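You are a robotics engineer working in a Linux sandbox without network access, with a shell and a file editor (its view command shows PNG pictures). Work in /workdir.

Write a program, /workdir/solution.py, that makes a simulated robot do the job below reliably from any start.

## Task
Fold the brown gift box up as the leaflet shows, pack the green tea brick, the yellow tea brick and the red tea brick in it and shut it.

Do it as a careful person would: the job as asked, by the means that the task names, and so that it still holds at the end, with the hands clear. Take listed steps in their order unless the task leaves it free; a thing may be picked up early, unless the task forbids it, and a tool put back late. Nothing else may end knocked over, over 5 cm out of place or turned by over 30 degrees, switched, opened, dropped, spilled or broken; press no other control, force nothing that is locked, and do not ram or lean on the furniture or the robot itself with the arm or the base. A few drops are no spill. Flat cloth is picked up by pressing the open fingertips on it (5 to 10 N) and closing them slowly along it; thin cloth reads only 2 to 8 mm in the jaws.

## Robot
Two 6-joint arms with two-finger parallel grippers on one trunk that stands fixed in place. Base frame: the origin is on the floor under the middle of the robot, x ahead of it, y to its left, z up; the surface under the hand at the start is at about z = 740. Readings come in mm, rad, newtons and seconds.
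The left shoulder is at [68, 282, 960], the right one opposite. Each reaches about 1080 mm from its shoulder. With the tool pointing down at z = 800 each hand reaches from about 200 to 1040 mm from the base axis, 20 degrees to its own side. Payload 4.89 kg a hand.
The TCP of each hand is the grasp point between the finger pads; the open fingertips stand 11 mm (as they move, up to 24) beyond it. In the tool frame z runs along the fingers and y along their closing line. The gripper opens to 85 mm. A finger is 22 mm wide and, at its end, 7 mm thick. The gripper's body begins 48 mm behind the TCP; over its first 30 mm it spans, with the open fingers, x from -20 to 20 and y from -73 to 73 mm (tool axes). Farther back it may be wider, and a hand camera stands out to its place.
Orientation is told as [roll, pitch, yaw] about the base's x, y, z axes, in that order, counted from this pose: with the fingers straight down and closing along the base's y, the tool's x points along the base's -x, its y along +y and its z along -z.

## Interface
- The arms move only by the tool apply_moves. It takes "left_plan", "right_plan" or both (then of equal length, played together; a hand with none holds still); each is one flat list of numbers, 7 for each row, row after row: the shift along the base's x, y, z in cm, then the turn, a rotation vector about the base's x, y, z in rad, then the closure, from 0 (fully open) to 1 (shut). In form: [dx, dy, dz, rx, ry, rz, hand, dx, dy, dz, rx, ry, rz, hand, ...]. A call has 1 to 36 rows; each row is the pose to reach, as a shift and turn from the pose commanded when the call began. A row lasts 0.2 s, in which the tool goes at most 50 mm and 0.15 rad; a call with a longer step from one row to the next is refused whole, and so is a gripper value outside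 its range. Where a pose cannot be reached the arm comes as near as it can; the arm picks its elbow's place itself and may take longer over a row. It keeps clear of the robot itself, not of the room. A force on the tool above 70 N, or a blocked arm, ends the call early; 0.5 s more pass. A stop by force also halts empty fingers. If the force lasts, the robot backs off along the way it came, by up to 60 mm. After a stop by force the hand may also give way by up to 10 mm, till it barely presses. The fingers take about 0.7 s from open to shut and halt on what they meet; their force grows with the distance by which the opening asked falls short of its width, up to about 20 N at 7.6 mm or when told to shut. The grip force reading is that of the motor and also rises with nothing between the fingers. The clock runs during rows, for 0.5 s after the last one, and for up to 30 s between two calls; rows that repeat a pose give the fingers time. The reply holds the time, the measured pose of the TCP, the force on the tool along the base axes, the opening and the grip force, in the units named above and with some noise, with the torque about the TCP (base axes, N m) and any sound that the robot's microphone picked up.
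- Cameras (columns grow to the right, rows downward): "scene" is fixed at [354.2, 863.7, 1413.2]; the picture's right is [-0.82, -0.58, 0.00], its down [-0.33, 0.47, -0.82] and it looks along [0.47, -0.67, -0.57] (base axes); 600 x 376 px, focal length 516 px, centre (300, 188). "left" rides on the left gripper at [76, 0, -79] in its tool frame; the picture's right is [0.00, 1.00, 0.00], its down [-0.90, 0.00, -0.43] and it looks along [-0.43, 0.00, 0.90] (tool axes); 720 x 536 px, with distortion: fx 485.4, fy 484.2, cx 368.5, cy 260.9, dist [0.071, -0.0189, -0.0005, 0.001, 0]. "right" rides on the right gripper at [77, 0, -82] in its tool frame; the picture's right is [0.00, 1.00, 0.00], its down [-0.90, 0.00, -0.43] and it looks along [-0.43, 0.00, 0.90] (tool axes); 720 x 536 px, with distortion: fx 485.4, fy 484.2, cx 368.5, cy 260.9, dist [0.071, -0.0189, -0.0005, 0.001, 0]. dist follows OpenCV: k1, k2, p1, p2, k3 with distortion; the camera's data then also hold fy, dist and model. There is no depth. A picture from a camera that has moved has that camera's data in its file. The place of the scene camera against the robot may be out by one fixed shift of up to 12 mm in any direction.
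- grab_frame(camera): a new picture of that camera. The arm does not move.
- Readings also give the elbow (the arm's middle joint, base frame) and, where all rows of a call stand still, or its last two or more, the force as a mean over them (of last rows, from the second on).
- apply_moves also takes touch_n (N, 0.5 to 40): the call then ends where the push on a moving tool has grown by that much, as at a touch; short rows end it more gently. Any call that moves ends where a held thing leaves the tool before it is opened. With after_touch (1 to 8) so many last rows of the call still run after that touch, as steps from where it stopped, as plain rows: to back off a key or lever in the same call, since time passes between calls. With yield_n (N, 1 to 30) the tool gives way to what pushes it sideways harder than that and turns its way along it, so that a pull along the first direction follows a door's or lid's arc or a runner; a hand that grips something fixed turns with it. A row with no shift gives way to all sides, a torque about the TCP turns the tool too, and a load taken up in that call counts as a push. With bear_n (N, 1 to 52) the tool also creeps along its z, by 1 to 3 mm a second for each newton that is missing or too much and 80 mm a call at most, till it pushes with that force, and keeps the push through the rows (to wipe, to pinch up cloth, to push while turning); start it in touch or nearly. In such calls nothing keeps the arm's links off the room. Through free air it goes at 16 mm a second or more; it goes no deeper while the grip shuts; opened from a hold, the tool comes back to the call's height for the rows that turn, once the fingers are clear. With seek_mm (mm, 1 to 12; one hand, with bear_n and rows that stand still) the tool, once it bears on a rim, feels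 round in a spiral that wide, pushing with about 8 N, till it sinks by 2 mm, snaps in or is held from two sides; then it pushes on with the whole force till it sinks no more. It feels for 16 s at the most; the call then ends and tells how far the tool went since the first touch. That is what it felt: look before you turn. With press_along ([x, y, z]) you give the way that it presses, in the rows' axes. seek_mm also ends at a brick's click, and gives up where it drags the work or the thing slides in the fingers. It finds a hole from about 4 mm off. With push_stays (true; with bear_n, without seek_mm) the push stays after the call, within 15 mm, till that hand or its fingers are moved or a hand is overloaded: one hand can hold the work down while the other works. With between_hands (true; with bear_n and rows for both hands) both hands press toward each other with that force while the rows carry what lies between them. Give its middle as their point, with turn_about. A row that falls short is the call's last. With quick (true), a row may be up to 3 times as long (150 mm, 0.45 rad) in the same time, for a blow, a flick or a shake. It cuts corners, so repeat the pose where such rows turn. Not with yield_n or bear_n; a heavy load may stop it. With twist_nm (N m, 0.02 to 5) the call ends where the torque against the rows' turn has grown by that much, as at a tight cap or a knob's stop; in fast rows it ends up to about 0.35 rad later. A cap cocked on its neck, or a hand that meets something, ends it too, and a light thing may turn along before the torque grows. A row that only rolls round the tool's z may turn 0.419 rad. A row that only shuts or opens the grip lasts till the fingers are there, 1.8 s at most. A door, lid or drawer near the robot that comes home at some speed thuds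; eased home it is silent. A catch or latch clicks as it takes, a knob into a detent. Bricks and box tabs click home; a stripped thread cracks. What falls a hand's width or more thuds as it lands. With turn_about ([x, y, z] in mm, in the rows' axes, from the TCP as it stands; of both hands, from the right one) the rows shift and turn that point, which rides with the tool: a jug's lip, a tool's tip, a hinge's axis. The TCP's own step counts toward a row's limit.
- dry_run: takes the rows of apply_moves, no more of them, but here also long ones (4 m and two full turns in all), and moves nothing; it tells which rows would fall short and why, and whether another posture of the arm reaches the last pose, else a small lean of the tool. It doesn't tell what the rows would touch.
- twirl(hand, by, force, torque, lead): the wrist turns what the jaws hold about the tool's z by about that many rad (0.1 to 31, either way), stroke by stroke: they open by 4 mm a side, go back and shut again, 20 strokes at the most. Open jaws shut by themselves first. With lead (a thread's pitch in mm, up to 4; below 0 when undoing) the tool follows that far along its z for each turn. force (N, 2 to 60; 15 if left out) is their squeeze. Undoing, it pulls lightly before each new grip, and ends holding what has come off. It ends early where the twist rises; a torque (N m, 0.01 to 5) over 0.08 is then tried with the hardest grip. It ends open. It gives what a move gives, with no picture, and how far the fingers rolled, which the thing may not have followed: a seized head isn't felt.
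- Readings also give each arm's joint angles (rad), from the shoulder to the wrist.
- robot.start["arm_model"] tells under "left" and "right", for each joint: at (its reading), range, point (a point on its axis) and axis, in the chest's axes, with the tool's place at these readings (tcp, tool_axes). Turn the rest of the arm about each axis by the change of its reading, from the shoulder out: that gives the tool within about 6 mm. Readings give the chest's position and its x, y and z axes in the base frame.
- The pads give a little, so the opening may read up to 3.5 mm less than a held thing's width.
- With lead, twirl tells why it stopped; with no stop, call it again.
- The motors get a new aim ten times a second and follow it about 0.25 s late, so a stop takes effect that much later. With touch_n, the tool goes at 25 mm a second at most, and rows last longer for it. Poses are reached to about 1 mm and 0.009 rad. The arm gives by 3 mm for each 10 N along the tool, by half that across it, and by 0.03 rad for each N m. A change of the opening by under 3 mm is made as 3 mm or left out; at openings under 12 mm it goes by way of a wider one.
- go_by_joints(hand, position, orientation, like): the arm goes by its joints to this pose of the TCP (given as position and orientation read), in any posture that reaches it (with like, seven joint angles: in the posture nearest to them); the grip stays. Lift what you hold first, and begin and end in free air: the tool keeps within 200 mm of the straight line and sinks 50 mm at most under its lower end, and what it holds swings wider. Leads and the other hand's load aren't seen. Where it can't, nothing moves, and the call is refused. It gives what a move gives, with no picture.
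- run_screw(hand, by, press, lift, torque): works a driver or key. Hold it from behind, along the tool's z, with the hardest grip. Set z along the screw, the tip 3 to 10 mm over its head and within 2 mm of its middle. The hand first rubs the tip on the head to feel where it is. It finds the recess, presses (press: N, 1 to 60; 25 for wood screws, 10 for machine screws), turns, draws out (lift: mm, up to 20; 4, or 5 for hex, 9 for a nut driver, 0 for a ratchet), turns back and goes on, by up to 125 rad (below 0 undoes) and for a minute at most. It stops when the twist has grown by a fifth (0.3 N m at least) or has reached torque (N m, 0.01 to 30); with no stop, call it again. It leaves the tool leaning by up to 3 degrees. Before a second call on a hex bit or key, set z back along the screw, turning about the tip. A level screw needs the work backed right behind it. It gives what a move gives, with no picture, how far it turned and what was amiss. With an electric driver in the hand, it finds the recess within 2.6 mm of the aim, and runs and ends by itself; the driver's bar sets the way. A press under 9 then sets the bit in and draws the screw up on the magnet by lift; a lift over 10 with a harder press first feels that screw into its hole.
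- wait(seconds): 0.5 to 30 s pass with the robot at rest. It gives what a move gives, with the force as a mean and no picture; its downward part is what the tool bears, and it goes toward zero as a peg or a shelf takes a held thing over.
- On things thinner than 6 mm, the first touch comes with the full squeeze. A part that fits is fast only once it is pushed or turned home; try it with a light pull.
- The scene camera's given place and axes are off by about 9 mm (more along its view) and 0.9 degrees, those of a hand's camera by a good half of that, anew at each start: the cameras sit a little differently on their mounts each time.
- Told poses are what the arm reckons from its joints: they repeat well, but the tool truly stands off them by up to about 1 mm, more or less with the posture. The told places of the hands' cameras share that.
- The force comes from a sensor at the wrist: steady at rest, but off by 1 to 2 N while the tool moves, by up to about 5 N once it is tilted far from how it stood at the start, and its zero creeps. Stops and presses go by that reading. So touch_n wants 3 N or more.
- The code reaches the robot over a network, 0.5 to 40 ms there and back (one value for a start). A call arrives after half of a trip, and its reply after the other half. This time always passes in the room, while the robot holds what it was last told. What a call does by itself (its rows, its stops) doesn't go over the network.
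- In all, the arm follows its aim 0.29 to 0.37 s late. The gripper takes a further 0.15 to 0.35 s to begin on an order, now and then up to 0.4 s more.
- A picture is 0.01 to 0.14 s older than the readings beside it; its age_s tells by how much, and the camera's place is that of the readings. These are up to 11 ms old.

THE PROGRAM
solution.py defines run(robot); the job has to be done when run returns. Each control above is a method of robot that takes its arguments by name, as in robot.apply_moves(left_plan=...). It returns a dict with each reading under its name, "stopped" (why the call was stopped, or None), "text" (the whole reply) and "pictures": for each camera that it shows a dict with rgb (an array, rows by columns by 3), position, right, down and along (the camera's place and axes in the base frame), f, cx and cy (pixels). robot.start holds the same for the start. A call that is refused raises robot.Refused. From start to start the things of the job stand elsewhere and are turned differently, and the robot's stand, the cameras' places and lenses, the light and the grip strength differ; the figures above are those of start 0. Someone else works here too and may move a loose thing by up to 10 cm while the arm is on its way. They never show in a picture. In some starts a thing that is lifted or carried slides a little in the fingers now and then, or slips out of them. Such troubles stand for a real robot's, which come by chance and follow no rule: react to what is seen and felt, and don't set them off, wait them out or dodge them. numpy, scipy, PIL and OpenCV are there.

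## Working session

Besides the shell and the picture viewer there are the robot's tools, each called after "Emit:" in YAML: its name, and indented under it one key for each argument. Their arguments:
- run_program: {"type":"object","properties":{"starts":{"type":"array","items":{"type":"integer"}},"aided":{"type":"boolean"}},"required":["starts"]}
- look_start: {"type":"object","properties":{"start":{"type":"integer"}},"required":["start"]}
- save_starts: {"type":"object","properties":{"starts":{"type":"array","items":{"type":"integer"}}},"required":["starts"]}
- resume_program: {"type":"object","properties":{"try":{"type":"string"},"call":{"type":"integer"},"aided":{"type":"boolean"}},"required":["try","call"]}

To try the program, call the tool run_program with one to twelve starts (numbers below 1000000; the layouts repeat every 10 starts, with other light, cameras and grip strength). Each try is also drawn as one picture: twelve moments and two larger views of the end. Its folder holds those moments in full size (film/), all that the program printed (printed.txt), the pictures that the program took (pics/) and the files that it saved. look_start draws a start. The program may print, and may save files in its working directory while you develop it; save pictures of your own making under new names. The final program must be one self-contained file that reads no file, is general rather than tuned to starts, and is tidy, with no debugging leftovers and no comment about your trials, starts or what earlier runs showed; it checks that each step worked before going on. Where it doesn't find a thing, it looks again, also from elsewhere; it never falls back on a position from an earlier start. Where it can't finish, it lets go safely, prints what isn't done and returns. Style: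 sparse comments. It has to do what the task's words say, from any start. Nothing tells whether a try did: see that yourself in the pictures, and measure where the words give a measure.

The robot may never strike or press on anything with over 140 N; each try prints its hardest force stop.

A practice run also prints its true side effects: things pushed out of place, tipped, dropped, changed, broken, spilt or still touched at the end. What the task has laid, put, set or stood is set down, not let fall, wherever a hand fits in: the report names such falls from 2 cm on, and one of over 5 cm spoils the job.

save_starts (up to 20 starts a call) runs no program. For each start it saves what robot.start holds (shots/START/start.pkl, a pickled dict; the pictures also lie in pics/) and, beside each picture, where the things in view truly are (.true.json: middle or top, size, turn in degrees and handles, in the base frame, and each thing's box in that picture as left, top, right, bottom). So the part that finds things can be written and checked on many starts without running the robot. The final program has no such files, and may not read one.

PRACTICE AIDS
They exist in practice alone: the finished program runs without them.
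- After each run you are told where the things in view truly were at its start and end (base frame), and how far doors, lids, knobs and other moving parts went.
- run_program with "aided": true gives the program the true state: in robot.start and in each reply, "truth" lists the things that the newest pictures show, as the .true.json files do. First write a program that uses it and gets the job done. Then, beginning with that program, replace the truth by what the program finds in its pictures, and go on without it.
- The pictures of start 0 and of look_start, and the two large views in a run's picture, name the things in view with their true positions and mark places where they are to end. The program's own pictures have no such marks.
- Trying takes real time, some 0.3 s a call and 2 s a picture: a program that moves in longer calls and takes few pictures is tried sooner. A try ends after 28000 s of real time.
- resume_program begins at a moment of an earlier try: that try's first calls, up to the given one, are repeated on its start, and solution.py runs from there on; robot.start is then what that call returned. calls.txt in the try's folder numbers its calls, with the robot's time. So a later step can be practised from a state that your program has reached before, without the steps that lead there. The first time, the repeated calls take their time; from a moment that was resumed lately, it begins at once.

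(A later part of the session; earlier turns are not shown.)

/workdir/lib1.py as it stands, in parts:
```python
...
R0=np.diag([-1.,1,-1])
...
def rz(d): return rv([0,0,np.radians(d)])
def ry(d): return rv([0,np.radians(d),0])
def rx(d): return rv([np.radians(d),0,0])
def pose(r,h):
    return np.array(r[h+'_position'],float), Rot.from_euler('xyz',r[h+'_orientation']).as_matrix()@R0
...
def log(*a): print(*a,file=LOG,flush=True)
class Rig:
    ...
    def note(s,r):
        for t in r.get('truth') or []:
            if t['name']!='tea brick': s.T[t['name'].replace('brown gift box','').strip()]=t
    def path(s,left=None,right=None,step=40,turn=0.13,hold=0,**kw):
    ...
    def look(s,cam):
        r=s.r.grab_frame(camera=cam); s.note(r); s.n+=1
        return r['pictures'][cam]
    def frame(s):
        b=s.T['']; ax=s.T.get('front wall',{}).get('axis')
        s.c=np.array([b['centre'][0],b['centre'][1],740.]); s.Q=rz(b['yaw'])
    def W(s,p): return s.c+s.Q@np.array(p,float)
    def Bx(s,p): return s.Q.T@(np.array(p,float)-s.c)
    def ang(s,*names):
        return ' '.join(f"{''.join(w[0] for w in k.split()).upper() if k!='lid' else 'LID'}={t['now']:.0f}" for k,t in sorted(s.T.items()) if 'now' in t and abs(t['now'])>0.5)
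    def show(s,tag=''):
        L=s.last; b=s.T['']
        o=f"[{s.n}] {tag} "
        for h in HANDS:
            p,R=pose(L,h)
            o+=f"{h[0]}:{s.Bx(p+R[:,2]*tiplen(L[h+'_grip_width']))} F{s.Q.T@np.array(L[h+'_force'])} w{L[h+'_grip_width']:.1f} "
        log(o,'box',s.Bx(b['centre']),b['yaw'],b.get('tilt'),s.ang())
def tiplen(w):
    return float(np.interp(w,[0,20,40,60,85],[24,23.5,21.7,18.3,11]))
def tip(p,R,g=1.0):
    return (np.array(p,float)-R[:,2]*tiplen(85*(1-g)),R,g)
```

View /workdir/my/f.png

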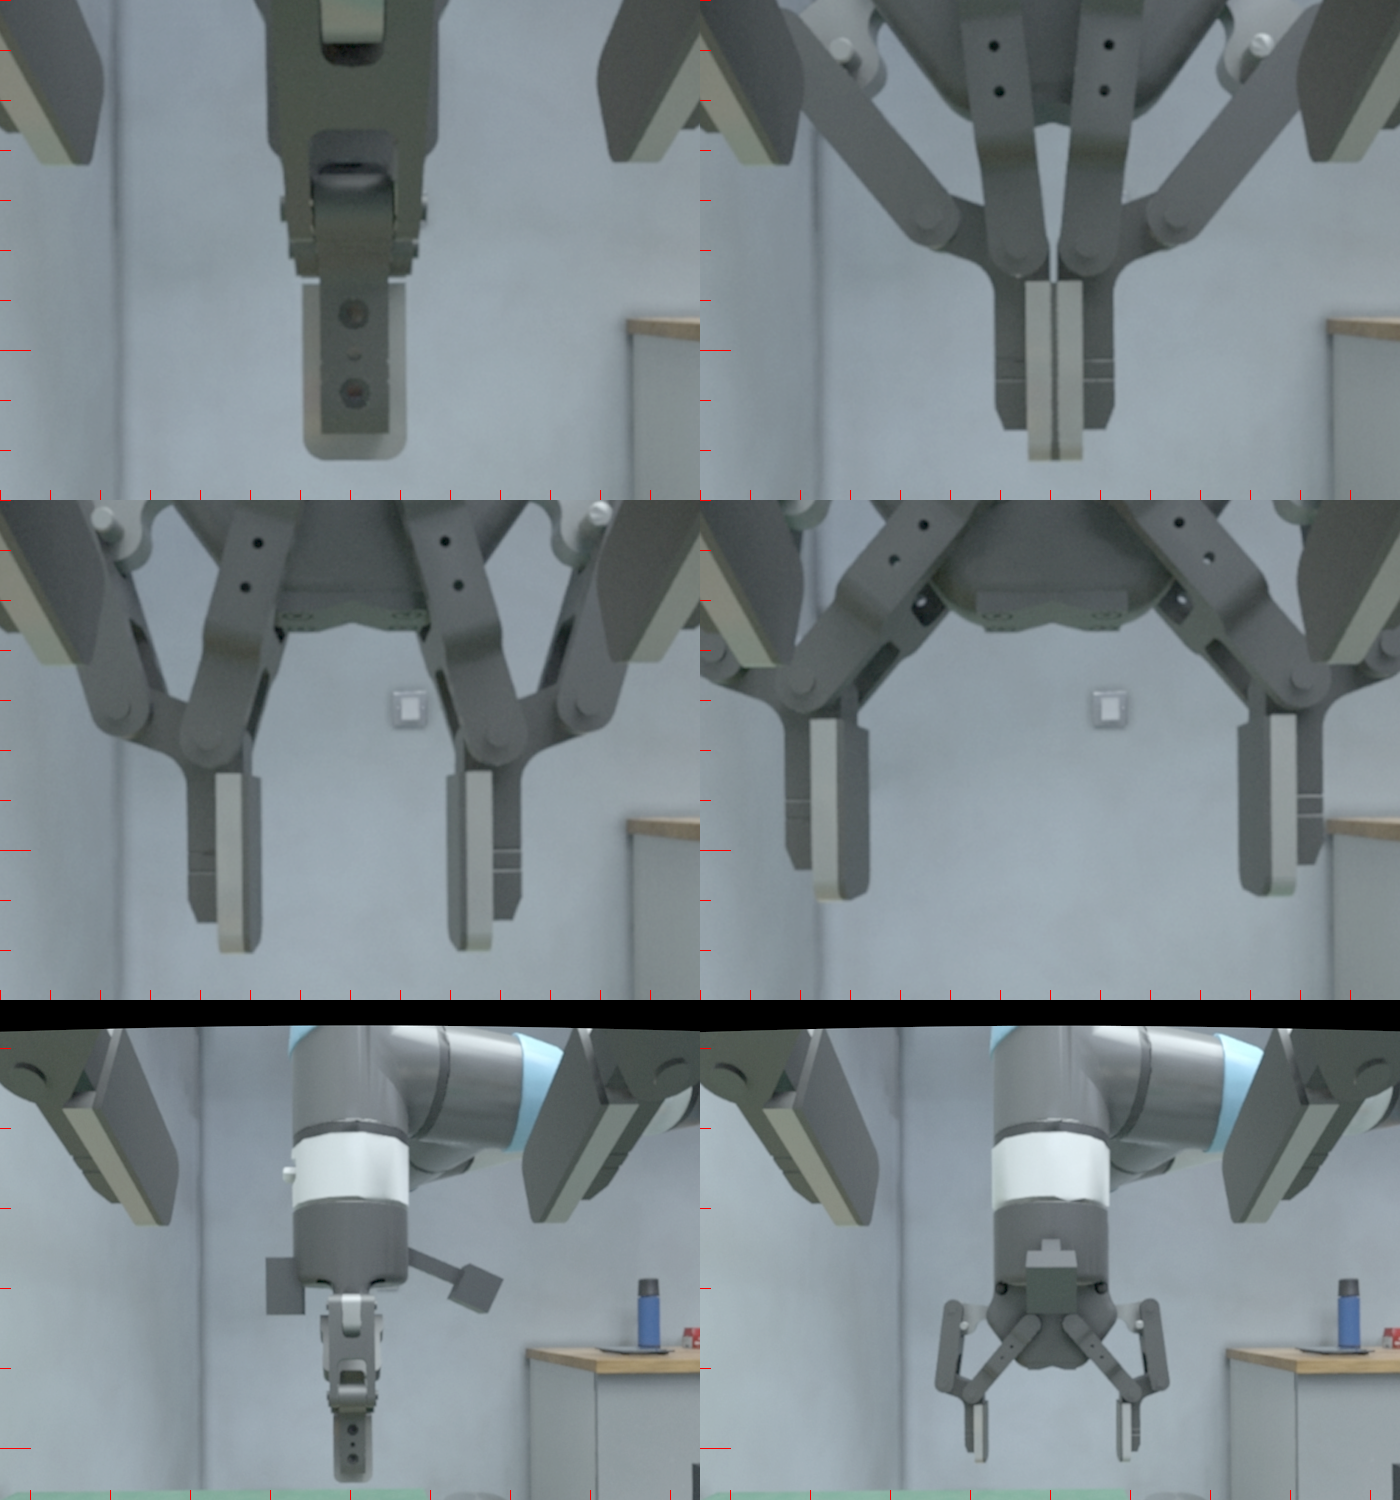

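```bash
cd /workdir; python3 - <<'E'
s=open('lib1.py').read()
s=s.replace("[0,20,40,60,85],[24,23.5,21.7,18.3,11]","[0,17,34,51,68,85],[24,24.3,23.3,21.2,17.4,11.2]")
s+='''
def padtip(p,R,g,side):
    """pose that puts the inner tip edge of the finger on tool side*y at p"""
    w=85*(1-g)
    return (np.array(p,float)-R[:,2]*tiplen(w)-R[:,1]*side*w/2,R,g)
'''
open('lib1.py','w').write(s)
E
cat > e1.py <<'E'
def run(robot):
    b=Rig(robot); b.look('scene'); b.frame()
    RL=rx(-30)@rz(-90)@R0
    b.path(left=[tip(b.W([-60,0,100]),RL)],right=[tip(b.W([150,0,100]),R0,0)],hold=2)
    b.path(left=[tip(b.W([-60,0,15]),RL)],hold=2)
    b.path(left=[tip(b.W([-60,0,-4]),RL)],hold=2,step=5); b.show()
    b.look('right')
    def sh(t,R):
        p,R=pose(b.last,'right'); w=b.last['right_grip_width']
        log(t,b.Bx(p+R[:,2]*tiplen(w)-R[:,1]*w/2),b.Q.T@np.array(b.last['right_force']),w,b.Bx(b.T['']['centre']),b.ang())
    for th,push in [(5,1.5),(5,3),(12,1.5),(12,3),(22,2)]:
        log('tilt',th,'push',push)
        b.frame()
        R=b.Q@ry(th)@rz(90)@R0
        z0=6.5*np.sin(np.radians(th))
        P=lambda x,z: padtip(b.W([x,0,z]),R,0,-1)
        b.path(right=[P(140,30),P(137,z0+4)],hold=2)
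        b.path(right=[P(135,z0-0.7)],hold=2,step=3); sh('down',R)
        b.path(right=[P(131.5-push,z0-0.7)],hold=2,step=1); sh('in',R)
        for a in [4,8,15,25]:
            a=np.radians(a)
            b.path(right=[P(86.5+(45-push)*np.cos(a),z0-0.7+45*np.sin(a))],hold=2,step=2); sh(f'a={np.degrees(a):.0f}',R)
        b.path(right=[P(145,30)],hold=2); sh('off',R)
        if b.T['right side']['now']>3:
            R=b.Q@rz(90)@R0
            b.path(right=[tip(b.W([150,0,70]),R),tip(b.W([125,0,70]),R)],hold=3)
            b.path(right=[tip(b.W([125,0,2]),R)],hold=2,step=10); b.show('flat')
            b.path(right=[tip(b.W([125,0,40]),R)],hold=2,step=10); b.show('flat')
E
cat lib1.py e1.py > solution.py
```

```text
(no output)
```

Emit:
run_program:
  starts: [5]
  aided: true

```text
start 5: the program ran to its end; ended at 73 s after 45 calls; force stops 0; side effects: gift box is still touched; picture: runs/007_start5/film.png
truly, at the start (base frame, mm): brown gift box middle [783.0, 4.0, 741.0], turned -89.0 degrees; tea brick middle [670.0, -258.0, 749.0], turned 114.0 degrees; brown gift box inside top [785.0, 4.0, 743.0], turned -89.0 degrees; tea brick middle [838.0, -243.0, 749.0], turned 85.0 degrees; tea brick middle [839.0, 238.0, 749.0], turned -21.0 degrees; brown gift box left front ear middle [692.0, 111.0, 741.0], turned to -0.0 degrees (shut 90.0, open 0.0); brown gift box left side middle [781.0, 113.0, 741.0], turned to 0.0 degrees (shut 90.0, open 0.0); brown gift box right front ear middle [696.0, -107.0, 741.0], turned to -0.0 degrees (shut 90.0, open 0.0); brown gift box right side middle [785.0, -105.0, 741.0], turned to 0.0 degrees (shut 90.0, open 0.0); brown gift box inner wall middle [645.0, 1.0, 741.0], turned to 0.0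 degrees (shut 90.0, open 0.0); brown gift box wall top middle [670.0, 2.0, 741.0], turned to -0.0 degrees (shut 90.0, open 0.0); brown gift box front wall middle [696.0, 2.0, 741.0], turned to -0.0 degrees (shut 90.0, open 0.0); brown gift box left back ear middle [867.0, 114.0, 741.0], turned to 0.0 degrees (shut 90.0, open 0.0); brown gift box right back ear middle [871.0, -103.0, 741.0], turned to 0.0 degrees (shut 90.0, open 0.0)
truly, at the end (base frame, mm): brown gift box middle [785.0, 5.0, 741.0], turned -89.0 degrees; brown gift box inside top [786.0, 5.0, 743.0], turned -89.0 degrees; tea brick middle [838.0, -243.0, 749.0], turned 85.0 degrees; tea brick middle [839.0, 238.0, 749.0], turned -21.0 degrees; brown gift box left side middle [783.0, 114.0, 742.0], turned to 1.4 degrees (shut 90.0, open 0.0); brown gift box right side middle [787.0, -104.0, 743.0], turned to 3.0 degrees (shut 90.0, open 0.0); brown gift box left back ear middle [869.0, 116.0, 742.0], turned to 0.0 degrees (shut 90.0, open 0.0); brown gift box left front ear middle [693.0, 112.0, 742.0], turned to 0.0 degrees (shut 90.0, open 0.0); brown gift box right back ear middle [873.0, -102.0, 743.0], turned to -0.0 degrees (shut 90.0, open 0.0); brown gift box right front ear middle [698.0, -106.0, 743.0], turned to -0.0 degrees (shut 90.0, open 0.0); brown gift box back wall middle [872.0, 7.0, 742.0], turned to 0.2 degrees (shut 90.0, open 0.0); brown gift box front wall middle [698.0, 4.0, 742.0], turned to 0.1 degrees (shut 90.0, open 0.0); brown gift box wall top middle [672.0, 3.0, 742.0], turned to -0.0 degrees (shut 90.0, open 0.0); brown gift box inner wall middle [647.0, 3.0, 742.0], turned to -0.0 degrees (shut 90.0, open 0.0); brown gift box left lid wing middle [954.0, 107.0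, 742.0], turned to 0.2 degrees (shut 90.0, open 0.0); brown gift box right lid wing middle [958.0, -90.0, 742.0], turned to -0.0 degrees (shut 90.0, open 0.0)
truly, parts that move: brown gift box left front ear turns from 90 (shut) to 0 (open) degrees: -0 at the start, -0 to -0 on the way, 0 at the end; brown gift box left side turns from 90 (shut) to 0 (open) degrees: 0 at the start, 0 to 1.6 on the way, 1.4 at the end; brown gift box right front ear turns from 90 (shut) to 0 (open) degrees: -0 at the start, -0 to -0 on the way, -0 at the end; brown gift box right side turns from 90 (shut) to 0 (open) degrees: 0 at the start, 0 to 16.1 on the way, 3 at the end; brown gift box inner wall turns from 90 (shut) to 0 (open) degrees: 0 at the start, 0 to 0 on the way, -0 at the end; brown gift box wall top turns from 90 (shut) to 0 (open) degrees: -0 at the start, -0 to -0 on the way, -0 at the end; brown gift box front wall turns from 90 (shut) to 0 (open) degrees: -0 at the start, -0 to 0.3 on the way, 0.1 at the end; brown gift box left back ear turns from 90 (shut) to 0 (open) degrees: 0 at the start, 0 to 0 on the way, 0 at the end
```

```bash
cd /workdir; cat $(ls -d runs/* | tail -1)/log.txt | sed 's/l:.*r:/r:/'
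```

```text
[4]  r:[150.3  -0.8 100.7] F[-0.2 -0.1 -0.2] w85.3  box [0. 0. 1.] -89.0 0 
tilt 5 push 1.5
down [135.3  -0.7   0.5] [-0.3 -0.1  0.1] 85.3 [0. 0. 1.] 
in [131.   -0.8   0. ] [ 2.9 -0.1  1. ] 85.3 [0. 0. 1.] 
a=4 [130.7  -0.7   2.3] [ 2.8 -0.1 -1.2] 85.3 [0. 1. 1.] RS=3
a=8 [130.3  -0.7   5.2] [ 2.3  0.4 -1.5] 85.3 [0. 1. 1.] RS=6
a=15 [128.4   0.3  10.9] [-0.3 -0.2  0.1] 85.3 [0. 1. 1.] RS=1
a=25 [125.8   0.3  18.8] [-0.  -0.3 -0.3] 85.3 [0. 1. 1.] RS=1
off [145.4  -0.5  30.1] [-0.6 -0.2 -0.6] 85.3 [0. 1. 1.] RS=1
tilt 5 push 3
down [135.2   0.3   0.2] [-0.  -0.3  0.4] 85.3 [0. 0. 1.] RS=1
in [130.6  -0.    0.1] [5.2 1.  1.1] 85.3 [0. 0. 1.] RS=1
a=4 [130.8  -0.    2.1] [ 5.3  1.2 -0.6] 85.3 [0. 0. 1.] RS=3
a=8 [130.1  -0.1   4.7] [ 4.9  1.4 -1.5] 85.3 [0. 0. 1.] RS=6
a=15 [129.4  -0.2   9.7] [ 6.   0.5 -2.2] 85.3 [0. 0. 2.] RS=12
a=25 [128.2   0.2  17. ] [ 7.7  0.3 -1.7] 85.3 [-1.  0.  4.] LS=2 RS=14
off [145.5  -0.3  29.5] [-0.3  0.3 -0.1] 85.3 [-1.  0.  1.] LS=1
tilt 12 push 1.5
down [135.1  -0.    0.8] [-0.1 -0.5  1.4] 85.3 [0. 0. 1.] LS=1
in [130.6   0.3   0.5] [ 2.2 -0.2  0.8] 85.3 [0. 0. 1.] LS=1
a=4 [130.3   0.4   3. ] [ 2.6  0.2 -1.3] 85.3 [0. 0. 1.] LS=1 RS=3
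a=8 [130.1   0.5   5.9] [ 2.5  0.2 -2. ] 85.3 [0. 0. 1.] LS=1 RS=6
a=15 [128.3   0.3  12. ] [ 0.2 -0.  -0.5] 85.3 [0. 0. 1.] LS=1
a=25 [125.9   0.4  19.6] [ 0.1  0.1 -0.2] 85.3 [0. 0. 1.] LS=1
off [145.    0.2  29.4] [-0.1 -0.4 -0.6] 85.3 [0. 0. 1.] LS=1
tilt 12 push 3
down [134.9   0.3   0.9] [ 0.6 -0.   0.1] 85.3 [0. 0. 1.] LS=1
in [130.7  -0.1   0.7] [ 5.  -1.   1.5] 85.3 [0. 0. 1.] LS=1
a=4 [130.4   0.2   2.6] [ 5.4  0.6 -1. ] 85.3 [0. 0. 1.] LS=1 RS=3
a=8 [130.1   0.2   5.9] [ 5.1  1.1 -1.3] 85.3 [0. 0. 1.] LS=1 RS=7
a=15 [129.2  -0.2  11.3] [ 5.3  1.  -2.3] 85.3 [0. 0. 3.] LS=1 RS=10
a=25 [127.8   0.6  18.6] [ 8.1 -0.9 -1.8] 85.6 [0. 1. 4.] BW=1 LS=2 RS=16
off [145.6   0.3  29.9] [-0.9  0.2 -0.6] 85.3 [0. 1. 1.] LS=1
tilt 22 push 2
down [135.2   0.5   1.7] [ 0.4 -0.2  0.2] 85.3 [0. 0. 1.] LS=1
in [130.1   0.3   1.5] [ 0.7 -0.2  1. ] 85.3 [0. 0. 1.] LS=1
a=4 [129.7   0.3   4. ] [ 3.4 -0.1 -1.1] 85.3 [0. 0. 1.] LS=1 RS=3
a=8 [129.   -0.2   8.2] [-0.  -0.1 -0.5] 85.3 [0. 0. 1.] LS=1 RS=3
a=15 [128.5   0.2  13.6] [ 0.4 -0.3 -0.8] 85.3 [0. 0. 1.] LS=1 RS=3
a=25 [125.9   0.4  21.3] [ 0.6 -0.  -0.4] 85.3 [0. 0. 1.] LS=1 RS=3
off [145.3  -0.1  30.2] [ 0.2 -0.2 -0.8] 85.3 [0. 0. 1.] LS=1 RS=3
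```

```bash
cd /workdir; cat > e1.py <<'E'
def run(robot):
    b=Rig(robot); b.look('scene'); b.frame()
    RL=rx(-35)@rz(-90)@R0
    RL=b.Q@ry(-35)@rz(90)@R0
    b.path(left=[tip(b.W([10,0,100]),RL)],right=[tip(b.W([150,0,100]),R0,0)],hold=2)
    b.path(left=[tip(b.W([10,0,15]),RL)],hold=2)
    b.path(left=[tip(b.W([10,0,-4]),RL)],hold=2,step=5); b.show()
    b.look('right'); b.look('scene')
    def sh(t):
        p,R=pose(b.last,'right'); w=b.last['right_grip_width']
        log(t,b.Bx(p+R[:,2]*tiplen(w)-R[:,1]*w/2),b.Q.T@np.array(b.last['right_force']),w,b.Bx(b.T['']['centre']),b.ang())
    th,push=12,3
    b.frame()
    R=b.Q@ry(th)@rz(90)@R0
    z0=6.5*np.sin(np.radians(th))
    g=0.5
    P=lambda x,z: padtip(b.W([x,0,z]),R,g,-1)
    b.path(right=[P(140,30),P(137,z0+4)],hold=2)
    b.path(right=[P(135,z0-0.7)],hold=2,step=3); sh('down')
    b.path(right=[P(131.5-push,z0-0.7)],hold=2,step=1); sh('in')
    for a in [8,15,25,35,45]:
        a=np.radians(a)
        b.path(right=[P(86.5+(45-push)*np.cos(a),z0-0.7+(45-push)*np.sin(a))],hold=2,step=2); sh(f'a={np.degrees(a):.0f}')
    b.path(right=[P(125,15)],hold=2,step=4); sh('under')
    b.path(right=[P(145,15)],hold=2,step=4); sh('off')
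    g=1
    R=b.Q@ry(15)@rz(90)@R0
    b.path(right=[P(160,60)],hold=5); b.path(right=[P(145,8)],hold=2); sh('shut')
    for x,z in [(120,10),(110,15),(104,20),(98,25),(92,25),(86,25),(80,25),(74,25),(68,22),(62,20),(58,15)]:
        b.path(right=[P(x+8,z-3),P(x,z)],hold=3,step=5); sh(f'x={x}')
        b.path(right=[P(x+25,z)],hold=4,step=10); sh(f'   back')
    b.look('left');b.look('right')
    for i in range(3):
        b.last=robot.wait(seconds=10); b.note(b.last); sh('wait')
E
cat lib1.py e1.py > solution.py
```

```text
(no output)
```

Emit:
run_program:
  starts: [5]
  aided: true

```text
start 5: the program ran to its end; ended at 111 s after 45 calls; force stops 0; side effects: gift box is still touched; picture: runs/008_start5/film.png
truly, at the start (base frame, mm): brown gift box middle [783.0, 4.0, 741.0], turned -89.0 degrees; tea brick middle [670.0, -258.0, 749.0], turned 114.0 degrees; brown gift box inside top [785.0, 4.0, 743.0], turned -89.0 degrees; tea brick middle [838.0, -243.0, 749.0], turned 85.0 degrees; tea brick middle [839.0, 238.0, 749.0], turned -21.0 degrees; brown gift box left front ear middle [692.0, 111.0, 741.0], turned to -0.0 degrees (shut 90.0, open 0.0); brown gift box left side middle [781.0, 113.0, 741.0], turned to 0.0 degrees (shut 90.0, open 0.0); brown gift box right front ear middle [696.0, -107.0, 741.0], turned to -0.0 degrees (shut 90.0, open 0.0); brown gift box right side middle [785.0, -105.0, 741.0], turned to 0.0 degrees (shut 90.0, open 0.0); brown gift box inner wall middle [645.0, 1.0, 741.0], turned to 0.0 degrees (shut 90.0, open 0.0); brown gift box wall top middle [670.0, 2.0, 741.0], turned to -0.0 degrees (shut 90.0, open 0.0); brown gift box front wall middle [696.0, 2.0, 741.0], turned to -0.0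 degrees (shut 90.0, open 0.0); brown gift box left back ear middle [867.0, 114.0, 741.0], turned to 0.0 degrees (shut 90.0, open 0.0); brown gift box right back ear middle [871.0, -103.0, 741.0], turned to 0.0 degrees (shut 90.0, open 0.0)
truly, at the end (base frame, mm): brown gift box middle [784.0, 4.0, 741.0], turned -89.0 degrees; brown gift box inside top [786.0, 4.0, 743.0], turned -89.0 degrees; tea brick middle [838.0, -243.0, 749.0], turned 85.0 degrees; brown gift box right side middle [786.0, -105.0, 741.0], turned to 0.0 degrees (shut 90.0, open 0.0); brown gift box back wall middle [871.0, 5.0, 741.0], turned to 0.0 degrees (shut 90.0, open 0.0); brown gift box front wall middle [697.0, 2.0, 741.0], turned to -0.0 degrees (shut 90.0, open 0.0); brown gift box right front ear middle [697.0, -107.0, 742.0], turned to 0.0 degrees (shut 90.0, open 0.0); brown gift box right back ear middle [872.0, -104.0, 742.0], turned to 0.0 degrees (shut 90.0, open 0.0); brown gift box left side middle [782.0, 113.0, 741.0], turned to 0.0 degrees (shut 90.0, open 0.0); brown gift box wall top middle [672.0, 2.0, 741.0], turned to -0.0 degrees (shut 90.0, open 0.0); brown gift box left back ear middle [868.0, 114.0, 741.0], turned to 0.0 degrees (shut 90.0, open 0.0); brown gift box left front ear middle [693.0, 111.0, 742.0], turned to -0.0 degrees (shut 90.0, open 0.0); brown gift box inner wall middle [646.0, 1.0, 741.0], turned to -0.0 degrees (shut 90.0, open 0.0); brown gift box lid middle [952.0, 7.0, 741.0], turned to -0.0 degrees (shut 90.0, open 0.0); brown gift box right lid wing middle [957.0, -92.0, 741.0], turned to 0.0 degrees (shut 90.0, open 0.0); brown gift box left lid wing middle [953.0, 105.0, 741.0], turned to 0.0 degrees (shut 90.0, open 0.0)
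truly, parts that move: brown gift box left front ear turns from 90 (shut) to 0 (open) degrees: -0 at the start, -0 to -0 on the way, -0 at the end; brown gift box left side turns from 90 (shut) to 0 (open) degrees: 0 at the start, 0 to 0 on the way, 0 at the end; brown gift box right front ear turns from 90 (shut) to 0 (open) degrees: -0 at the start, -0 to -0 on the way, 0 at the end; brown gift box right side turns from 90 (shut) to 0 (open) degrees: 0 at the start, 0 to 0 on the way, 0 at the end; brown gift box inner wall turns from 90 (shut) to 0 (open) degrees: 0 at the start, 0 to 0 on the way, -0 at the end; brown gift box wall top turns from 90 (shut) to 0 (open) degrees: -0 at the start, -0 to -0 on the way, -0 at the end; brown gift box front wall turns from 90 (shut) to 0 (open) degrees: -0 at the start, -0 to -0 on the way, -0 at the end; brown gift box left back ear turns from 90 (shut) to 0 (open) degrees: 0 at the start, 0 to 0 on the way, 0 at the end
```

```bash
cd /workdir; cat $(ls -d runs/* | tail -1)/log.txt | sed 's/l:.*r:/r:/'
```

```text
[4]  r:[150.3  -0.5 100.4] F[-0.3 -0.1 -0.5] w85.3  box [0. 0. 1.] -89.0 0 
down [136.   -0.4   1.2] [ 0.5 -0.  -0.1] 43.2 [0. 0. 1.] 
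in [129.4   0.    2.8] [ 1.2 -0.5  3.5] 43.2 [0. 0. 1.] 
a=8 [128.7  -0.4   6.7] [ 0.   0.  -0.6] 43.2 [0. 0. 1.] 
a=15 [128.2  -0.5  11.8] [ 0.1 -0.3 -0.4] 43.2 [0. 0. 1.] 
a=25 [125.5  -0.4  18.3] [-0.2  0.2 -0.4] 43.2 [0. 0. 1.] 
a=35 [121.4  -0.3  24.7] [ 0.1 -0.1  0. ] 43.2 [0. 0. 1.] 
a=45 [117.1  -0.1  30.3] [-0.1 -0.1 -0.8] 43.2 [0. 0. 1.] 
under [125.3  -0.5  15.5] [-0.4 -0.3 -0.1] 43.2 [0. 0. 1.] 
off [145.9  -0.6  15.5] [-0.1 -0.4 -0.7] 43.2 [0. 1. 1.] 
shut [145.4  -0.4   8.3] [ 0.2 -0.  -0.4] 0.0 [0. 1. 1.] 
x=120 [120.4  -0.4  10. ] [ 0.1 -0.1 -0.8] 0.0 [0. 1. 1.] 
   back [144.9  -0.4  10.3] [-0.3 -0.2 -0.4] 0.0 [0. 1. 1.] 
x=110 [110.6  -0.3  15.3] [ 0.6 -0.3 -0.4] 0.0 [0. 1. 1.] 
   back [135.1  -0.1  15.3] [ 0.2 -0.  -0.1] 0.0 [0. 1. 1.] 
x=104 [104.5  -0.4  20.4] [-0.  -0.2 -0.1] 0.0 [0. 1. 1.] 
   back [128.8  -0.1  20.1] [ 0.1 -0.  -0.6] 0.0 [0. 1. 1.] 
x=98 [97.7 -0.6 25.8] [ 0.   0.2 -0.3] 0.0 [0. 1. 1.] 
   back [122.5  -0.4  25.5] [ 0.1 -0.3 -0.7] 0.0 [0. 1. 1.] 
x=92 [92.  -0.1 25.7] [ 0.2 -0.3 -0.6] 0.0 [0. 1. 1.] 
   back [117.1  -0.   25.4] [-0.1  0.1 -0.9] 0.0 [0. 1. 1.] 
x=86 [86.1 -0.2 24.8] [ 0.3  0.1 -0.6] 0.0 [0. 1. 1.] 
   back [111.4  -0.4  25. ] [-0.5 -0.1 -0.8] 0.0 [0. 1. 1.] 
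x=80 [80.3  0.  25.2] [ 0.3 -0.1 -0.4] 0.0 [0. 1. 1.] 
   back [105.2  -0.6  25.1] [ 0.   0.3 -0.5] 0.0 [0. 1. 1.] 
x=74 [74.5 -0.1 25.5] [-0.  -0.3 -0.5] 0.0 [0. 1. 1.] 
   back [99.  -0.7 25.5] [-0.  -0.4 -0.6] 0.0 [0. 1. 1.] 
x=68 [68.3 -0.3 22.1] [-0.  -0.1 -0.3] 0.0 [0. 1. 1.] 
   back [93.2 -0.2 22.7] [ 0.2 -0.3 -0.6] 0.0 [0. 1. 1.] 
x=62 [62.2 -0.3 19.7] [ 0.1  0.4 -0.7] 0.0 [0. 1. 1.] 
   back [86.9 -0.6 20.3] [-0.4 -0.1 -0.3] 0.0 [0. 1. 1.] 
x=58 [58.3 -0.5 15. ] [ 0.2 -0.4 -0.4] 0.0 [0. 1. 1.] 
   back [83.  -0.3 14.9] [-0.1 -0.1 -0.4] 0.0 [0. 1. 1.] 
wait [83.  -0.3 14.9] [-0.1 -0.3 -0.1] 0.0 [0. 1. 1.] 
wait [83.  -0.6 15.3] [ 0.   0.  -0.4] 0.0 [0. 1. 1.] 
wait [83.  -0.6 15.3] [-0.1 -0.3 -0.2] 0.0 [0. 1. 1.] 
```

```bash
cd /workdir; python3 - <<'E'
s=open('e1.py').read()
s=s.replace("th,push=12,3","th,push=4,3").replace("g=0.5","g=0").replace("z0-0.7","z0-1.5").replace("[10,0,","[-10,0,")
open('e1.py','w').write(s)
E
cat lib1.py e1.py > solution.py
```

```text
(no output)
```

Emit:
run_program:
  starts: [5]
  aided: true

```text
start 5: the program ran to its end; ended at 111 s after 45 calls; force stops 0; side effects: gift box is still touched; picture: runs/009_start5/film.png
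truly, at the start (base frame, mm): brown gift box middle [783.0, 4.0, 741.0], turned -89.0 degrees; tea brick middle [670.0, -258.0, 749.0], turned 114.0 degrees; brown gift box inside top [785.0, 4.0, 743.0], turned -89.0 degrees; tea brick middle [838.0, -243.0, 749.0], turned 85.0 degrees; tea brick middle [839.0, 238.0, 749.0], turned -21.0 degrees; brown gift box left front ear middle [692.0, 111.0, 741.0], turned to -0.0 degrees (shut 90.0, open 0.0); brown gift box left side middle [781.0, 113.0, 741.0], turned to 0.0 degrees (shut 90.0, open 0.0); brown gift box right front ear middle [696.0, -107.0, 741.0], turned to -0.0 degrees (shut 90.0, open 0.0); brown gift box right side middle [785.0, -105.0, 741.0], turned to 0.0 degrees (shut 90.0, open 0.0); brown gift box inner wall middle [645.0, 1.0, 741.0], turned to 0.0 degrees (shut 90.0, open 0.0); brown gift box wall top middle [670.0, 2.0, 741.0], turned to -0.0 degrees (shut 90.0, open 0.0); brown gift box front wall middle [696.0, 2.0, 741.0], turned to -0.0 degrees (shut 90.0, open 0.0); brown gift box left back ear middle [867.0, 114.0, 741.0], turned to 0.0 degrees (shut 90.0, open 0.0); brown gift box right back ear middle [871.0, -103.0, 741.0], turned to 0.0 degrees (shut 90.0, open 0.0)
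truly, at the end (base frame, mm): brown gift box middle [784.0, 4.0, 741.0], turned -89.0 degrees; brown gift box inside top [786.0, 4.0, 743.0], turned -89.0 degrees; tea brick middle [838.0, -243.0, 749.0], turned 85.0 degrees; brown gift box right side middle [786.0, -105.0, 742.0], turned to 0.0 degrees (shut 90.0, open 0.0); brown gift box left side middle [782.0, 114.0, 742.0], turned to 0.0 degrees (shut 90.0, open 0.0); brown gift box back wall middle [871.0, 6.0, 741.0], turned to 0.0 degrees (shut 90.0, open 0.0); brown gift box front wall middle [697.0, 3.0, 741.0], turned to -0.0 degrees (shut 90.0, open 0.0); brown gift box right front ear middle [697.0, -106.0, 742.0], turned to 0.0 degrees (shut 90.0, open 0.0); brown gift box right back ear middle [872.0, -103.0, 742.0], turned to 0.0 degrees (shut 90.0, open 0.0); brown gift box wall top middle [671.0, 2.0, 741.0], turned to -0.0 degrees (shut 90.0, open 0.0); brown gift box left back ear middle [868.0, 115.0, 742.0], turned to 0.0 degrees (shut 90.0, open 0.0); brown gift box left front ear middle [693.0, 112.0, 742.0], turned to -0.0 degrees (shut 90.0, open 0.0); brown gift box inner wall middle [646.0, 2.0, 742.0], turned to -0.0 degrees (shut 90.0, open 0.0); brown gift box lid middle [952.0, 7.0, 741.0], turned to -0.0 degrees (shut 90.0, open 0.0); brown gift box right lid wing middle [957.0, -91.0, 741.0], turned to -0.0 degrees (shut 90.0, open 0.0); brown gift box left lid wing middle [953.0, 106.0, 742.0], turned to 0.0 degrees (shut 90.0, open 0.0)
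truly, parts that move: brown gift box left front ear turns from 90 (shut) to 0 (open) degrees: -0 at the start, -0 to -0 on the way, -0 at the end; brown gift box left side turns from 90 (shut) to 0 (open) degrees: 0 at the start, 0 to 0 on the way, 0 at the end; brown gift box right front ear turns from 90 (shut) to 0 (open) degrees: -0 at the start, -0 to -0 on the way, 0 at the end; brown gift box right side turns from 90 (shut) to 0 (open) degrees: 0 at the start, 0 to 11.1 on the way, 0 at the end; brown gift box inner wall turns from 90 (shut) to 0 (open) degrees: 0 at the start, 0 to 0 on the way, -0 at the end; brown gift box wall top turns from 90 (shut) to 0 (open) degrees: -0 at the start, -0 to -0 on the way, -0 at the end; brown gift box front wall turns from 90 (shut) to 0 (open) degrees: -0 at the start, -0 to -0 on the way, -0 at the end; brown gift box left back ear turns from 90 (shut) to 0 (open) degrees: 0 at the start, 0 to 0 on the way, 0 at the end
```

```bash
cd /workdir; cat $(ls -d runs/* | tail -1)/log.txt | sed 's/l:.*r:/r:/'
```

```text
[4]  r:[150.3  -0.6 100.4] F[-0.2  0.1 -0.7] w85.3  box [0. 0. 1.] -89.0 0 
down [135.   -0.4   0.1] [0.4 0.5 1.4] 85.3 [0. 0. 1.] 
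in [130.8  -0.4  -0.1] [6.  0.6 1.9] 85.3 [0. 0. 1.] 
a=8 [130.4  -0.5   4.1] [ 5.6  1.3 -1.1] 85.3 [0. 0. 1.] RS=5
a=15 [129.8  -0.5   8.8] [ 5.2  1.  -2.1] 85.3 [0. 0. 1.] RS=11
a=25 [125.2   0.1  17. ] [ 0.4 -0.1 -0.3] 85.3 [0. 1. 1.] 
a=35 [120.9  -0.3  22.8] [ 0.3 -0.   0.2] 85.3 [0. 1. 1.] 
a=45 [116.8  -0.3  29. ] [-0.5 -0.3 -0.5] 85.3 [0. 1. 1.] 
under [125.7  -0.   15.6] [-0.6  0.2  0. ] 85.3 [0. 1. 1.] 
off [145.   -0.4  15.5] [-0.1 -0.2 -0.5] 85.3 [0. 1. 1.] 
shut [145.5  -1.1   8.3] [ 0.1 -0.2  0.1] 0.0 [0. 1. 1.] 
x=120 [120.3  -0.4  10.4] [ 0.5 -0.1 -0.4] 0.0 [0. 1. 1.] 
   back [145.5  -0.3   9.9] [-0.3  0.4 -0.3] 0.0 [0. 1. 1.] 
x=110 [110.3  -0.2  14.9] [ 0.1 -0.5 -0.7] 0.0 [0. 1. 1.] 
   back [135.   -0.5  14.8] [-0.5  0.1 -0.3] 0.0 [0. 1. 1.] 
x=104 [104.   -0.3  20.3] [ 0.3  0.1 -0.3] 0.0 [0. 1. 1.] 
   back [129.3  -0.6  20.1] [-0.1  0.1  0. ] 0.0 [0. 1. 1.] 
x=98 [98.2 -0.5 24.9] [ 0.4  0.2 -0.2] 0.0 [0. 1. 1.] 
   back [123.7  -0.4  24.9] [-0.1  0.1 -0.1] 0.0 [0. 1. 1.] 
x=92 [92.6 -0.5 25.4] [ 0.3 -0.5  0.4] 0.0 [0. 1. 1.] 
   back [117.6  -0.4  25.5] [-0.2 -0.2 -0.1] 0.0 [0. 1. 1.] 
x=86 [86.2 -0.6 24.8] [ 0.5 -0.2 -0.7] 0.0 [0. 1. 1.] 
   back [111.1  -0.7  25. ] [-0.5  0.1 -0.4] 0.0 [0. 1. 1.] 
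x=80 [80.4 -0.5 25.3] [-0.2 -0.2 -0.2] 0.0 [0. 1. 1.] 
   back [105.6  -0.7  25.5] [-0.2 -0.4 -0.7] 0.0 [0. 1. 1.] 
x=74 [74.7 -0.5 25. ] [ 0.1 -0.  -0.4] 0.0 [0. 1. 1.] 
   back [99.2 -0.3 25.3] [-0.1 -0.1 -0.4] 0.0 [0. 1. 1.] 
x=68 [68.3 -0.5 21.7] [ 0.4 -0.4 -0.3] 0.0 [0. 1. 1.] 
   back [93.1 -0.5 22.2] [-0.2  0.1 -0.1] 0.0 [0. 1. 1.] 
x=62 [62.4 -0.3 20.3] [ 0.1 -0.4 -0.5] 0.0 [0. 1. 1.] 
   back [87.4 -0.9 20.1] [ 0.2 -0.  -0.5] 0.0 [0. 1. 1.] 
x=58 [58.  -0.4 15.3] [ 0.4 -0.  -0.1] 0.0 [0. 1. 1.] 
   back [83.  -0.5 15. ] [ 0.1 -0.4 -0.7] 0.0 [0. 1. 1.] 
wait [83.  -0.4 15. ] [ 0.1 -0.  -0.5] 0.0 [0. 1. 1.] 
wait [83.  -0.5 15. ] [-0.2  0.3 -0.7] 0.0 [0. 1. 1.] 
wait [83.  -0.4 15. ] [ 0.1 -0.2 -0.2] 0.0 [0. 1. 1.] 
```

```bash
cd /workdir; python3 - <<'E'
s=open('e1.py').read()
s=s.replace("th,push=4,3","th,push=3,6.5").replace("[-10,0,-4]","[-10,0,-8]").replace("[8,15,25,35,45]","[8,15,20,25,30,35,45,55]").replace("(45-push)*np.sin(a)","(45-push-2)*np.sin(a)")
s=s.replace("    g=1\n","    if b.T['right side']['now']<5: return\n    g=1\n")
open('e1.py','w').write(s)
E
cat lib1.py e1.py > solution.py
```

```text
(no output)
```

Emit:
run_program:
  starts: [5]
  aided: true

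```text
start 5: the program ran to its end; ended at 117 s after 48 calls; force stops 0; side effects: gift box is still touched; picture: runs/010_start5/film.png
truly, at the start (base frame, mm): brown gift box middle [783.0, 4.0, 741.0], turned -89.0 degrees; tea brick middle [670.0, -258.0, 749.0], turned 114.0 degrees; brown gift box inside top [785.0, 4.0, 743.0], turned -89.0 degrees; tea brick middle [838.0, -243.0, 749.0], turned 85.0 degrees; tea brick middle [839.0, 238.0, 749.0], turned -21.0 degrees; brown gift box left front ear middle [692.0, 111.0, 741.0], turned to -0.0 degrees (shut 90.0, open 0.0); brown gift box left side middle [781.0, 113.0, 741.0], turned to 0.0 degrees (shut 90.0, open 0.0); brown gift box right front ear middle [696.0, -107.0, 741.0], turned to -0.0 degrees (shut 90.0, open 0.0); brown gift box right side middle [785.0, -105.0, 741.0], turned to 0.0 degrees (shut 90.0, open 0.0); brown gift box inner wall middle [645.0, 1.0, 741.0], turned to 0.0 degrees (shut 90.0, open 0.0); brown gift box wall top middle [670.0, 2.0, 741.0], turned to -0.0 degrees (shut 90.0, open 0.0); brown gift box front wall middle [696.0, 2.0, 741.0], turned to -0.0 degrees (shut 90.0, open 0.0); brown gift box left back ear middle [867.0, 114.0, 741.0], turned to 0.0 degrees (shut 90.0, open 0.0); brown gift box right back ear middle [871.0, -103.0, 741.0], turned to 0.0 degrees (shut 90.0, open 0.0)
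truly, at the end (base frame, mm): brown gift box middle [786.0, 7.0, 741.0], turned -89.0 degrees; brown gift box inside top [788.0, 7.0, 743.0], turned -89.0 degrees; tea brick middle [838.0, -243.0, 749.0], turned 85.0 degrees; brown gift box right side middle [788.0, -101.0, 750.0], turned to 21.2 degrees (shut 90.0, open 0.0); brown gift box left side middle [784.0, 116.0, 742.0], turned to 0.0 degrees (shut 90.0, open 0.0); brown gift box right front ear middle [699.0, -102.0, 750.0], turned to 0.0 degrees (shut 90.0, open 0.0); brown gift box back wall middle [873.0, 9.0, 741.0], turned to 0.0 degrees (shut 90.0, open 0.0); brown gift box front wall middle [699.0, 5.0, 741.0], turned to -0.0 degrees (shut 90.0, open 0.0); brown gift box right back ear middle [874.0, -99.0, 750.0], turned to 0.0 degrees (shut 90.0, open 0.0); brown gift box wall top middle [673.0, 5.0, 742.0], turned to -0.0 degrees (shut 90.0, open 0.0); brown gift box left back ear middle [870.0, 118.0, 742.0], turned to 0.0 degrees (shut 90.0, open 0.0); brown gift box left front ear middle [695.0, 114.0, 742.0], turned to -0.0 degrees (shut 90.0, open 0.0); brown gift box inner wall middle [648.0, 4.0, 742.0], turned to -0.0 degrees (shut 90.0, open 0.0); brown gift box lid middle [954.0, 10.0, 742.0], turned to -0.0 degrees (shut 90.0, open 0.0); brown gift box right lid wing middle [959.0, -88.0, 742.0], turned to 0.0 degrees (shut 90.0, open 0.0); brown gift box left lid wing middle [955.0, 109.0, 741.0], turned to 0.0 degrees (shut 90.0, open 0.0)
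truly, parts that move: brown gift box left front ear turns from 90 (shut) to 0 (open) degrees: -0 at the start, -0 to -0 on the way, -0 at the end; brown gift box left side turns from 90 (shut) to 0 (open) degrees: 0 at the start, 0 to 0 on the way, 0 at the end; brown gift box right front ear turns from 90 (shut) to 0 (open) degrees: -0 at the start, -0 to -0 on the way, 0 at the end; brown gift box right side turns from 90 (shut) to 0 (open) degrees: 0 at the start, 0 to 47.5 on the way, 21.2 at the end; brown gift box inner wall turns from 90 (shut) to 0 (open) degrees: 0 at the start, 0 to 0 on the way, -0 at the end; brown gift box wall top turns from 90 (shut) to 0 (open) degrees: -0 at the start, -0 to -0 on the way, -0 at the end; brown gift box front wall turns from 90 (shut) to 0 (open) degrees: -0 at the start, -0 to -0 on the way, -0 at the end; brown gift box left back ear turns from 90 (shut) to 0 (open) degrees: 0 at the start, 0 to 0 on the way, 0 at the end
```

```bash
cd /workdir; cat $(ls -d runs/* | tail -1)/log.txt | sed 's/l:.*r:/r:/'
```

```text
[4]  r:[150.2  -0.7 100.6] F[-0.2 -0.1 -0.2] w85.3  box [0. 0. 1.] -89.0 0 
down [135.6  -0.6  -0.3] [-0.3 -1.   2.7] 85.6 [0. 0. 1.] 
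in [130.3  -0.2  -0.1] [12.7 -0.7  4.9] 85.6 [-1.  1.  1.] 
a=8 [129.8   0.1   2.9] [10.9  1.3 -0.3] 85.6 [-1.  1.  1.] RS=4
a=15 [128.9   0.3   7.1] [12.   0.4 -0.5] 85.6 [-1.  1.  1.] RS=9
a=20 [127.9   0.3  10.3] [11.6  0.8 -0.7] 85.6 [-1.  1.  1.] RS=14
a=25 [126.7   0.3  13.4] [12.8  1.6  0.2] 85.6 [-2.  1.  1.] RS=18
a=30 [125.3   0.4  17.1] [12.3  1.1  1.1] 85.6 [-2.  1.  1.] RS=23
a=35 [123.7   0.6  20.6] [13.1 -0.3  2.2] 85.6 [-2.  1.  1.] RS=28
a=45 [119.5   0.4  26.8] [12.8  0.3  5. ] 85.6 [-2.  1.  1.] RS=37
a=55 [114.    0.7  32.8] [12.5  0.1  7.8] 85.6 [-2.  1.  1.] RS=48
under [126.1   0.3  15. ] [3.1 1.2 1.5] 85.3 [-2.  1.  1.] RS=20
off [145.2   0.   14.1] [-0.5  0.3  0. ] 85.3 [-2.  1.  1.] RS=19
shut [145.2  -0.1   8. ] [ 0.6  0.3 -0.3] 0.0 [-2.  1.  1.] RS=19
x=120 [129.6   1.5  15.3] [23.3 -2.7 11.6] 0.0 [-5.   2.1  1. ] RS=30
   back [145.1  -0.6   9.6] [-0.3 -0.1 -0.5] 0.0 [-4.   2.1  1. ] RS=21
x=110 [120.1   1.3  23.7] [25.4 -4.7 17. ] 0.0 [-4.9  3.1  1. ] RS=40
   back [135.5  -0.4  15. ] [-0.3  0.3 -0.4] 0.0 [-4.   2.1  1. ] RS=21
x=104 [114.2   1.2  30.3] [24.7 -6.2 20.4] 0.0 [-5.9  3.1  1. ] RS=47
   back [129.6  -0.5  19.7] [-0.2  0.3 -0.8] 0.0 [-4.9  3.1  1. ] RS=22
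x=98 [98.  -0.2 24.7] [ 0.3 -0.  -0.6] 0.0 [-4.9  3.1  1. ] RS=21
   back [123.   -0.4  24.9] [-0.2 -0.3 -0.4] 0.0 [-4.9  3.1  1. ] RS=21
x=92 [92.2 -0.1 24.7] [0.1 0.1 0.1] 0.0 [-4.9  3.1  1. ] RS=21
   back [117.4   0.3  24.4] [-0.6  0.   0. ] 0.0 [-4.9  3.1  1. ] RS=21
x=86 [85.9  0.2 24.5] [ 0.2 -0.1 -0.8] 0.0 [-3.9  3.1  1. ] RS=21
   back [110.9   0.2  24.5] [-0.1 -0.1 -0.6] 0.0 [-3.9  3.1  1. ] RS=21
x=80 [80.3 -0.3 24.2] [ 0.1 -0.3 -0.8] 0.0 [-3.9  3.1  1. ] RS=21
   back [105.4  -0.1  24.6] [-0.2 -0.1 -0.2] 0.0 [-3.9  3.1  1. ] RS=21
x=74 [74.  -0.3 24.6] [-0.3  0.  -0.4] 0.0 [-3.9  3.1  1. ] RS=21
   back [99.3  0.2 24.2] [-0.2 -0.2 -0.1] 0.0 [-3.9  3.1  1. ] RS=21
x=68 [68.2 -0.1 21.4] [ 0.4 -0.3  0.1] 0.0 [-3.9  3.1  1. ] RS=21
   back [93.3  0.1 21.5] [ 0.1 -0.2 -0.3] 0.0 [-3.9  3.1  1. ] RS=21
x=62 [62.  -0.3 19.4] [ 0.   0.1 -0.6] 0.0 [-3.9  3.1  1. ] RS=21
   back [87.3 -0.  19.3] [ 0.4  0.2 -0.1] 0.0 [-3.9  3.1  1. ] RS=21
x=58 [58.5 -0.  15. ] [ 0.3  0.2 -0.4] 0.0 [-3.9  3.1  1. ] RS=21
   back [83.2 -0.5 14.9] [-0.6 -0.2 -0.1] 0.0 [-3.9  3.1  1. ] RS=21
wait [83.2 -0.5 14.9] [-0.3 -0.1 -0.2] 0.0 [-2.9  3.1  1. ] RS=21
wait [83.2 -0.5 14.9] [-0.5 -0.3 -0.2] 0.0 [-2.9  3.1  1. ] RS=21
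wait [83.2 -0.5 14.9] [-0.4 -0.1 -0.4] 0.0 [-2.9  3.1  1. ] RS=21
```

```bash
cd /workdir; cat > e1.py <<'E'
def run(robot):
    b=Rig(robot); b.look('scene'); b.frame()
    RL=b.Q@ry(-35)@rz(90)@R0
    R=b.Q@rz(180)@R0
    b.path(left=[tip(b.W([-10,0,100]),RL)],right=[tip(b.W([150,0,100]),R)],hold=2)
    b.path(left=[tip(b.W([-10,0,15]),RL)],hold=2)
    b.path(left=[tip(b.W([-10,0,-8]),RL)],hold=2,step=5); b.show()
    b.look('right'); b.look('scene')
    def sh(t):
        p,R=pose(b.last,'right'); w=b.last['right_grip_width']
        log(t,b.Bx(p+R[:,2]*24)-[11,0,0],b.Q.T@np.array(b.last['right_force']),b.Bx(b.T['']['centre']),b.ang())
    push=6.5
    P=lambda x,z: tip(b.W([x+11,0,z]),R)
    b.path(right=[P(140,30),P(137,4)],hold=2)
    b.path(right=[P(135,-1.5)],hold=2,step=3); sh('down')
    b.path(right=[P(131.5-push,-1.5)],hold=2,step=1); sh('in')
    for a in [8,15,25,35,45,55,65]:
        a=np.radians(a)
        b.path(right=[P(86.5+(45-push)*np.cos(a),-1.5+(45-push-4)*np.sin(a))],hold=2,step=2); sh(f'a={np.degrees(a):.0f}')
    b.path(right=[P(125,22)],hold=2,step=4); sh('under')
    b.path(right=[P(145,20)],hold=2,step=4); sh('off')
    if b.T['right side']['now']<5: return
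    for x,z in [(104,20),(96,25),(88,30),(80,30),(74,30),(68,28),(62,25),(58,20),(54,15),(52,10)]:
        b.path(right=[P(x+15,max(z,25) if x<80 else z),P(x,z)],hold=3,step=5); sh(f'x={x}')
        b.path(right=[P(x+15,28),P(x+30,28)],hold=4,step=10); sh(f'   back')
    b.look('left');b.look('right')
    for i in range(3):
        b.last=robot.wait(seconds=10); b.note(b.last); sh('wait')
E
cat lib1.py e1.py > solution.py
```

```text
(no output)
```

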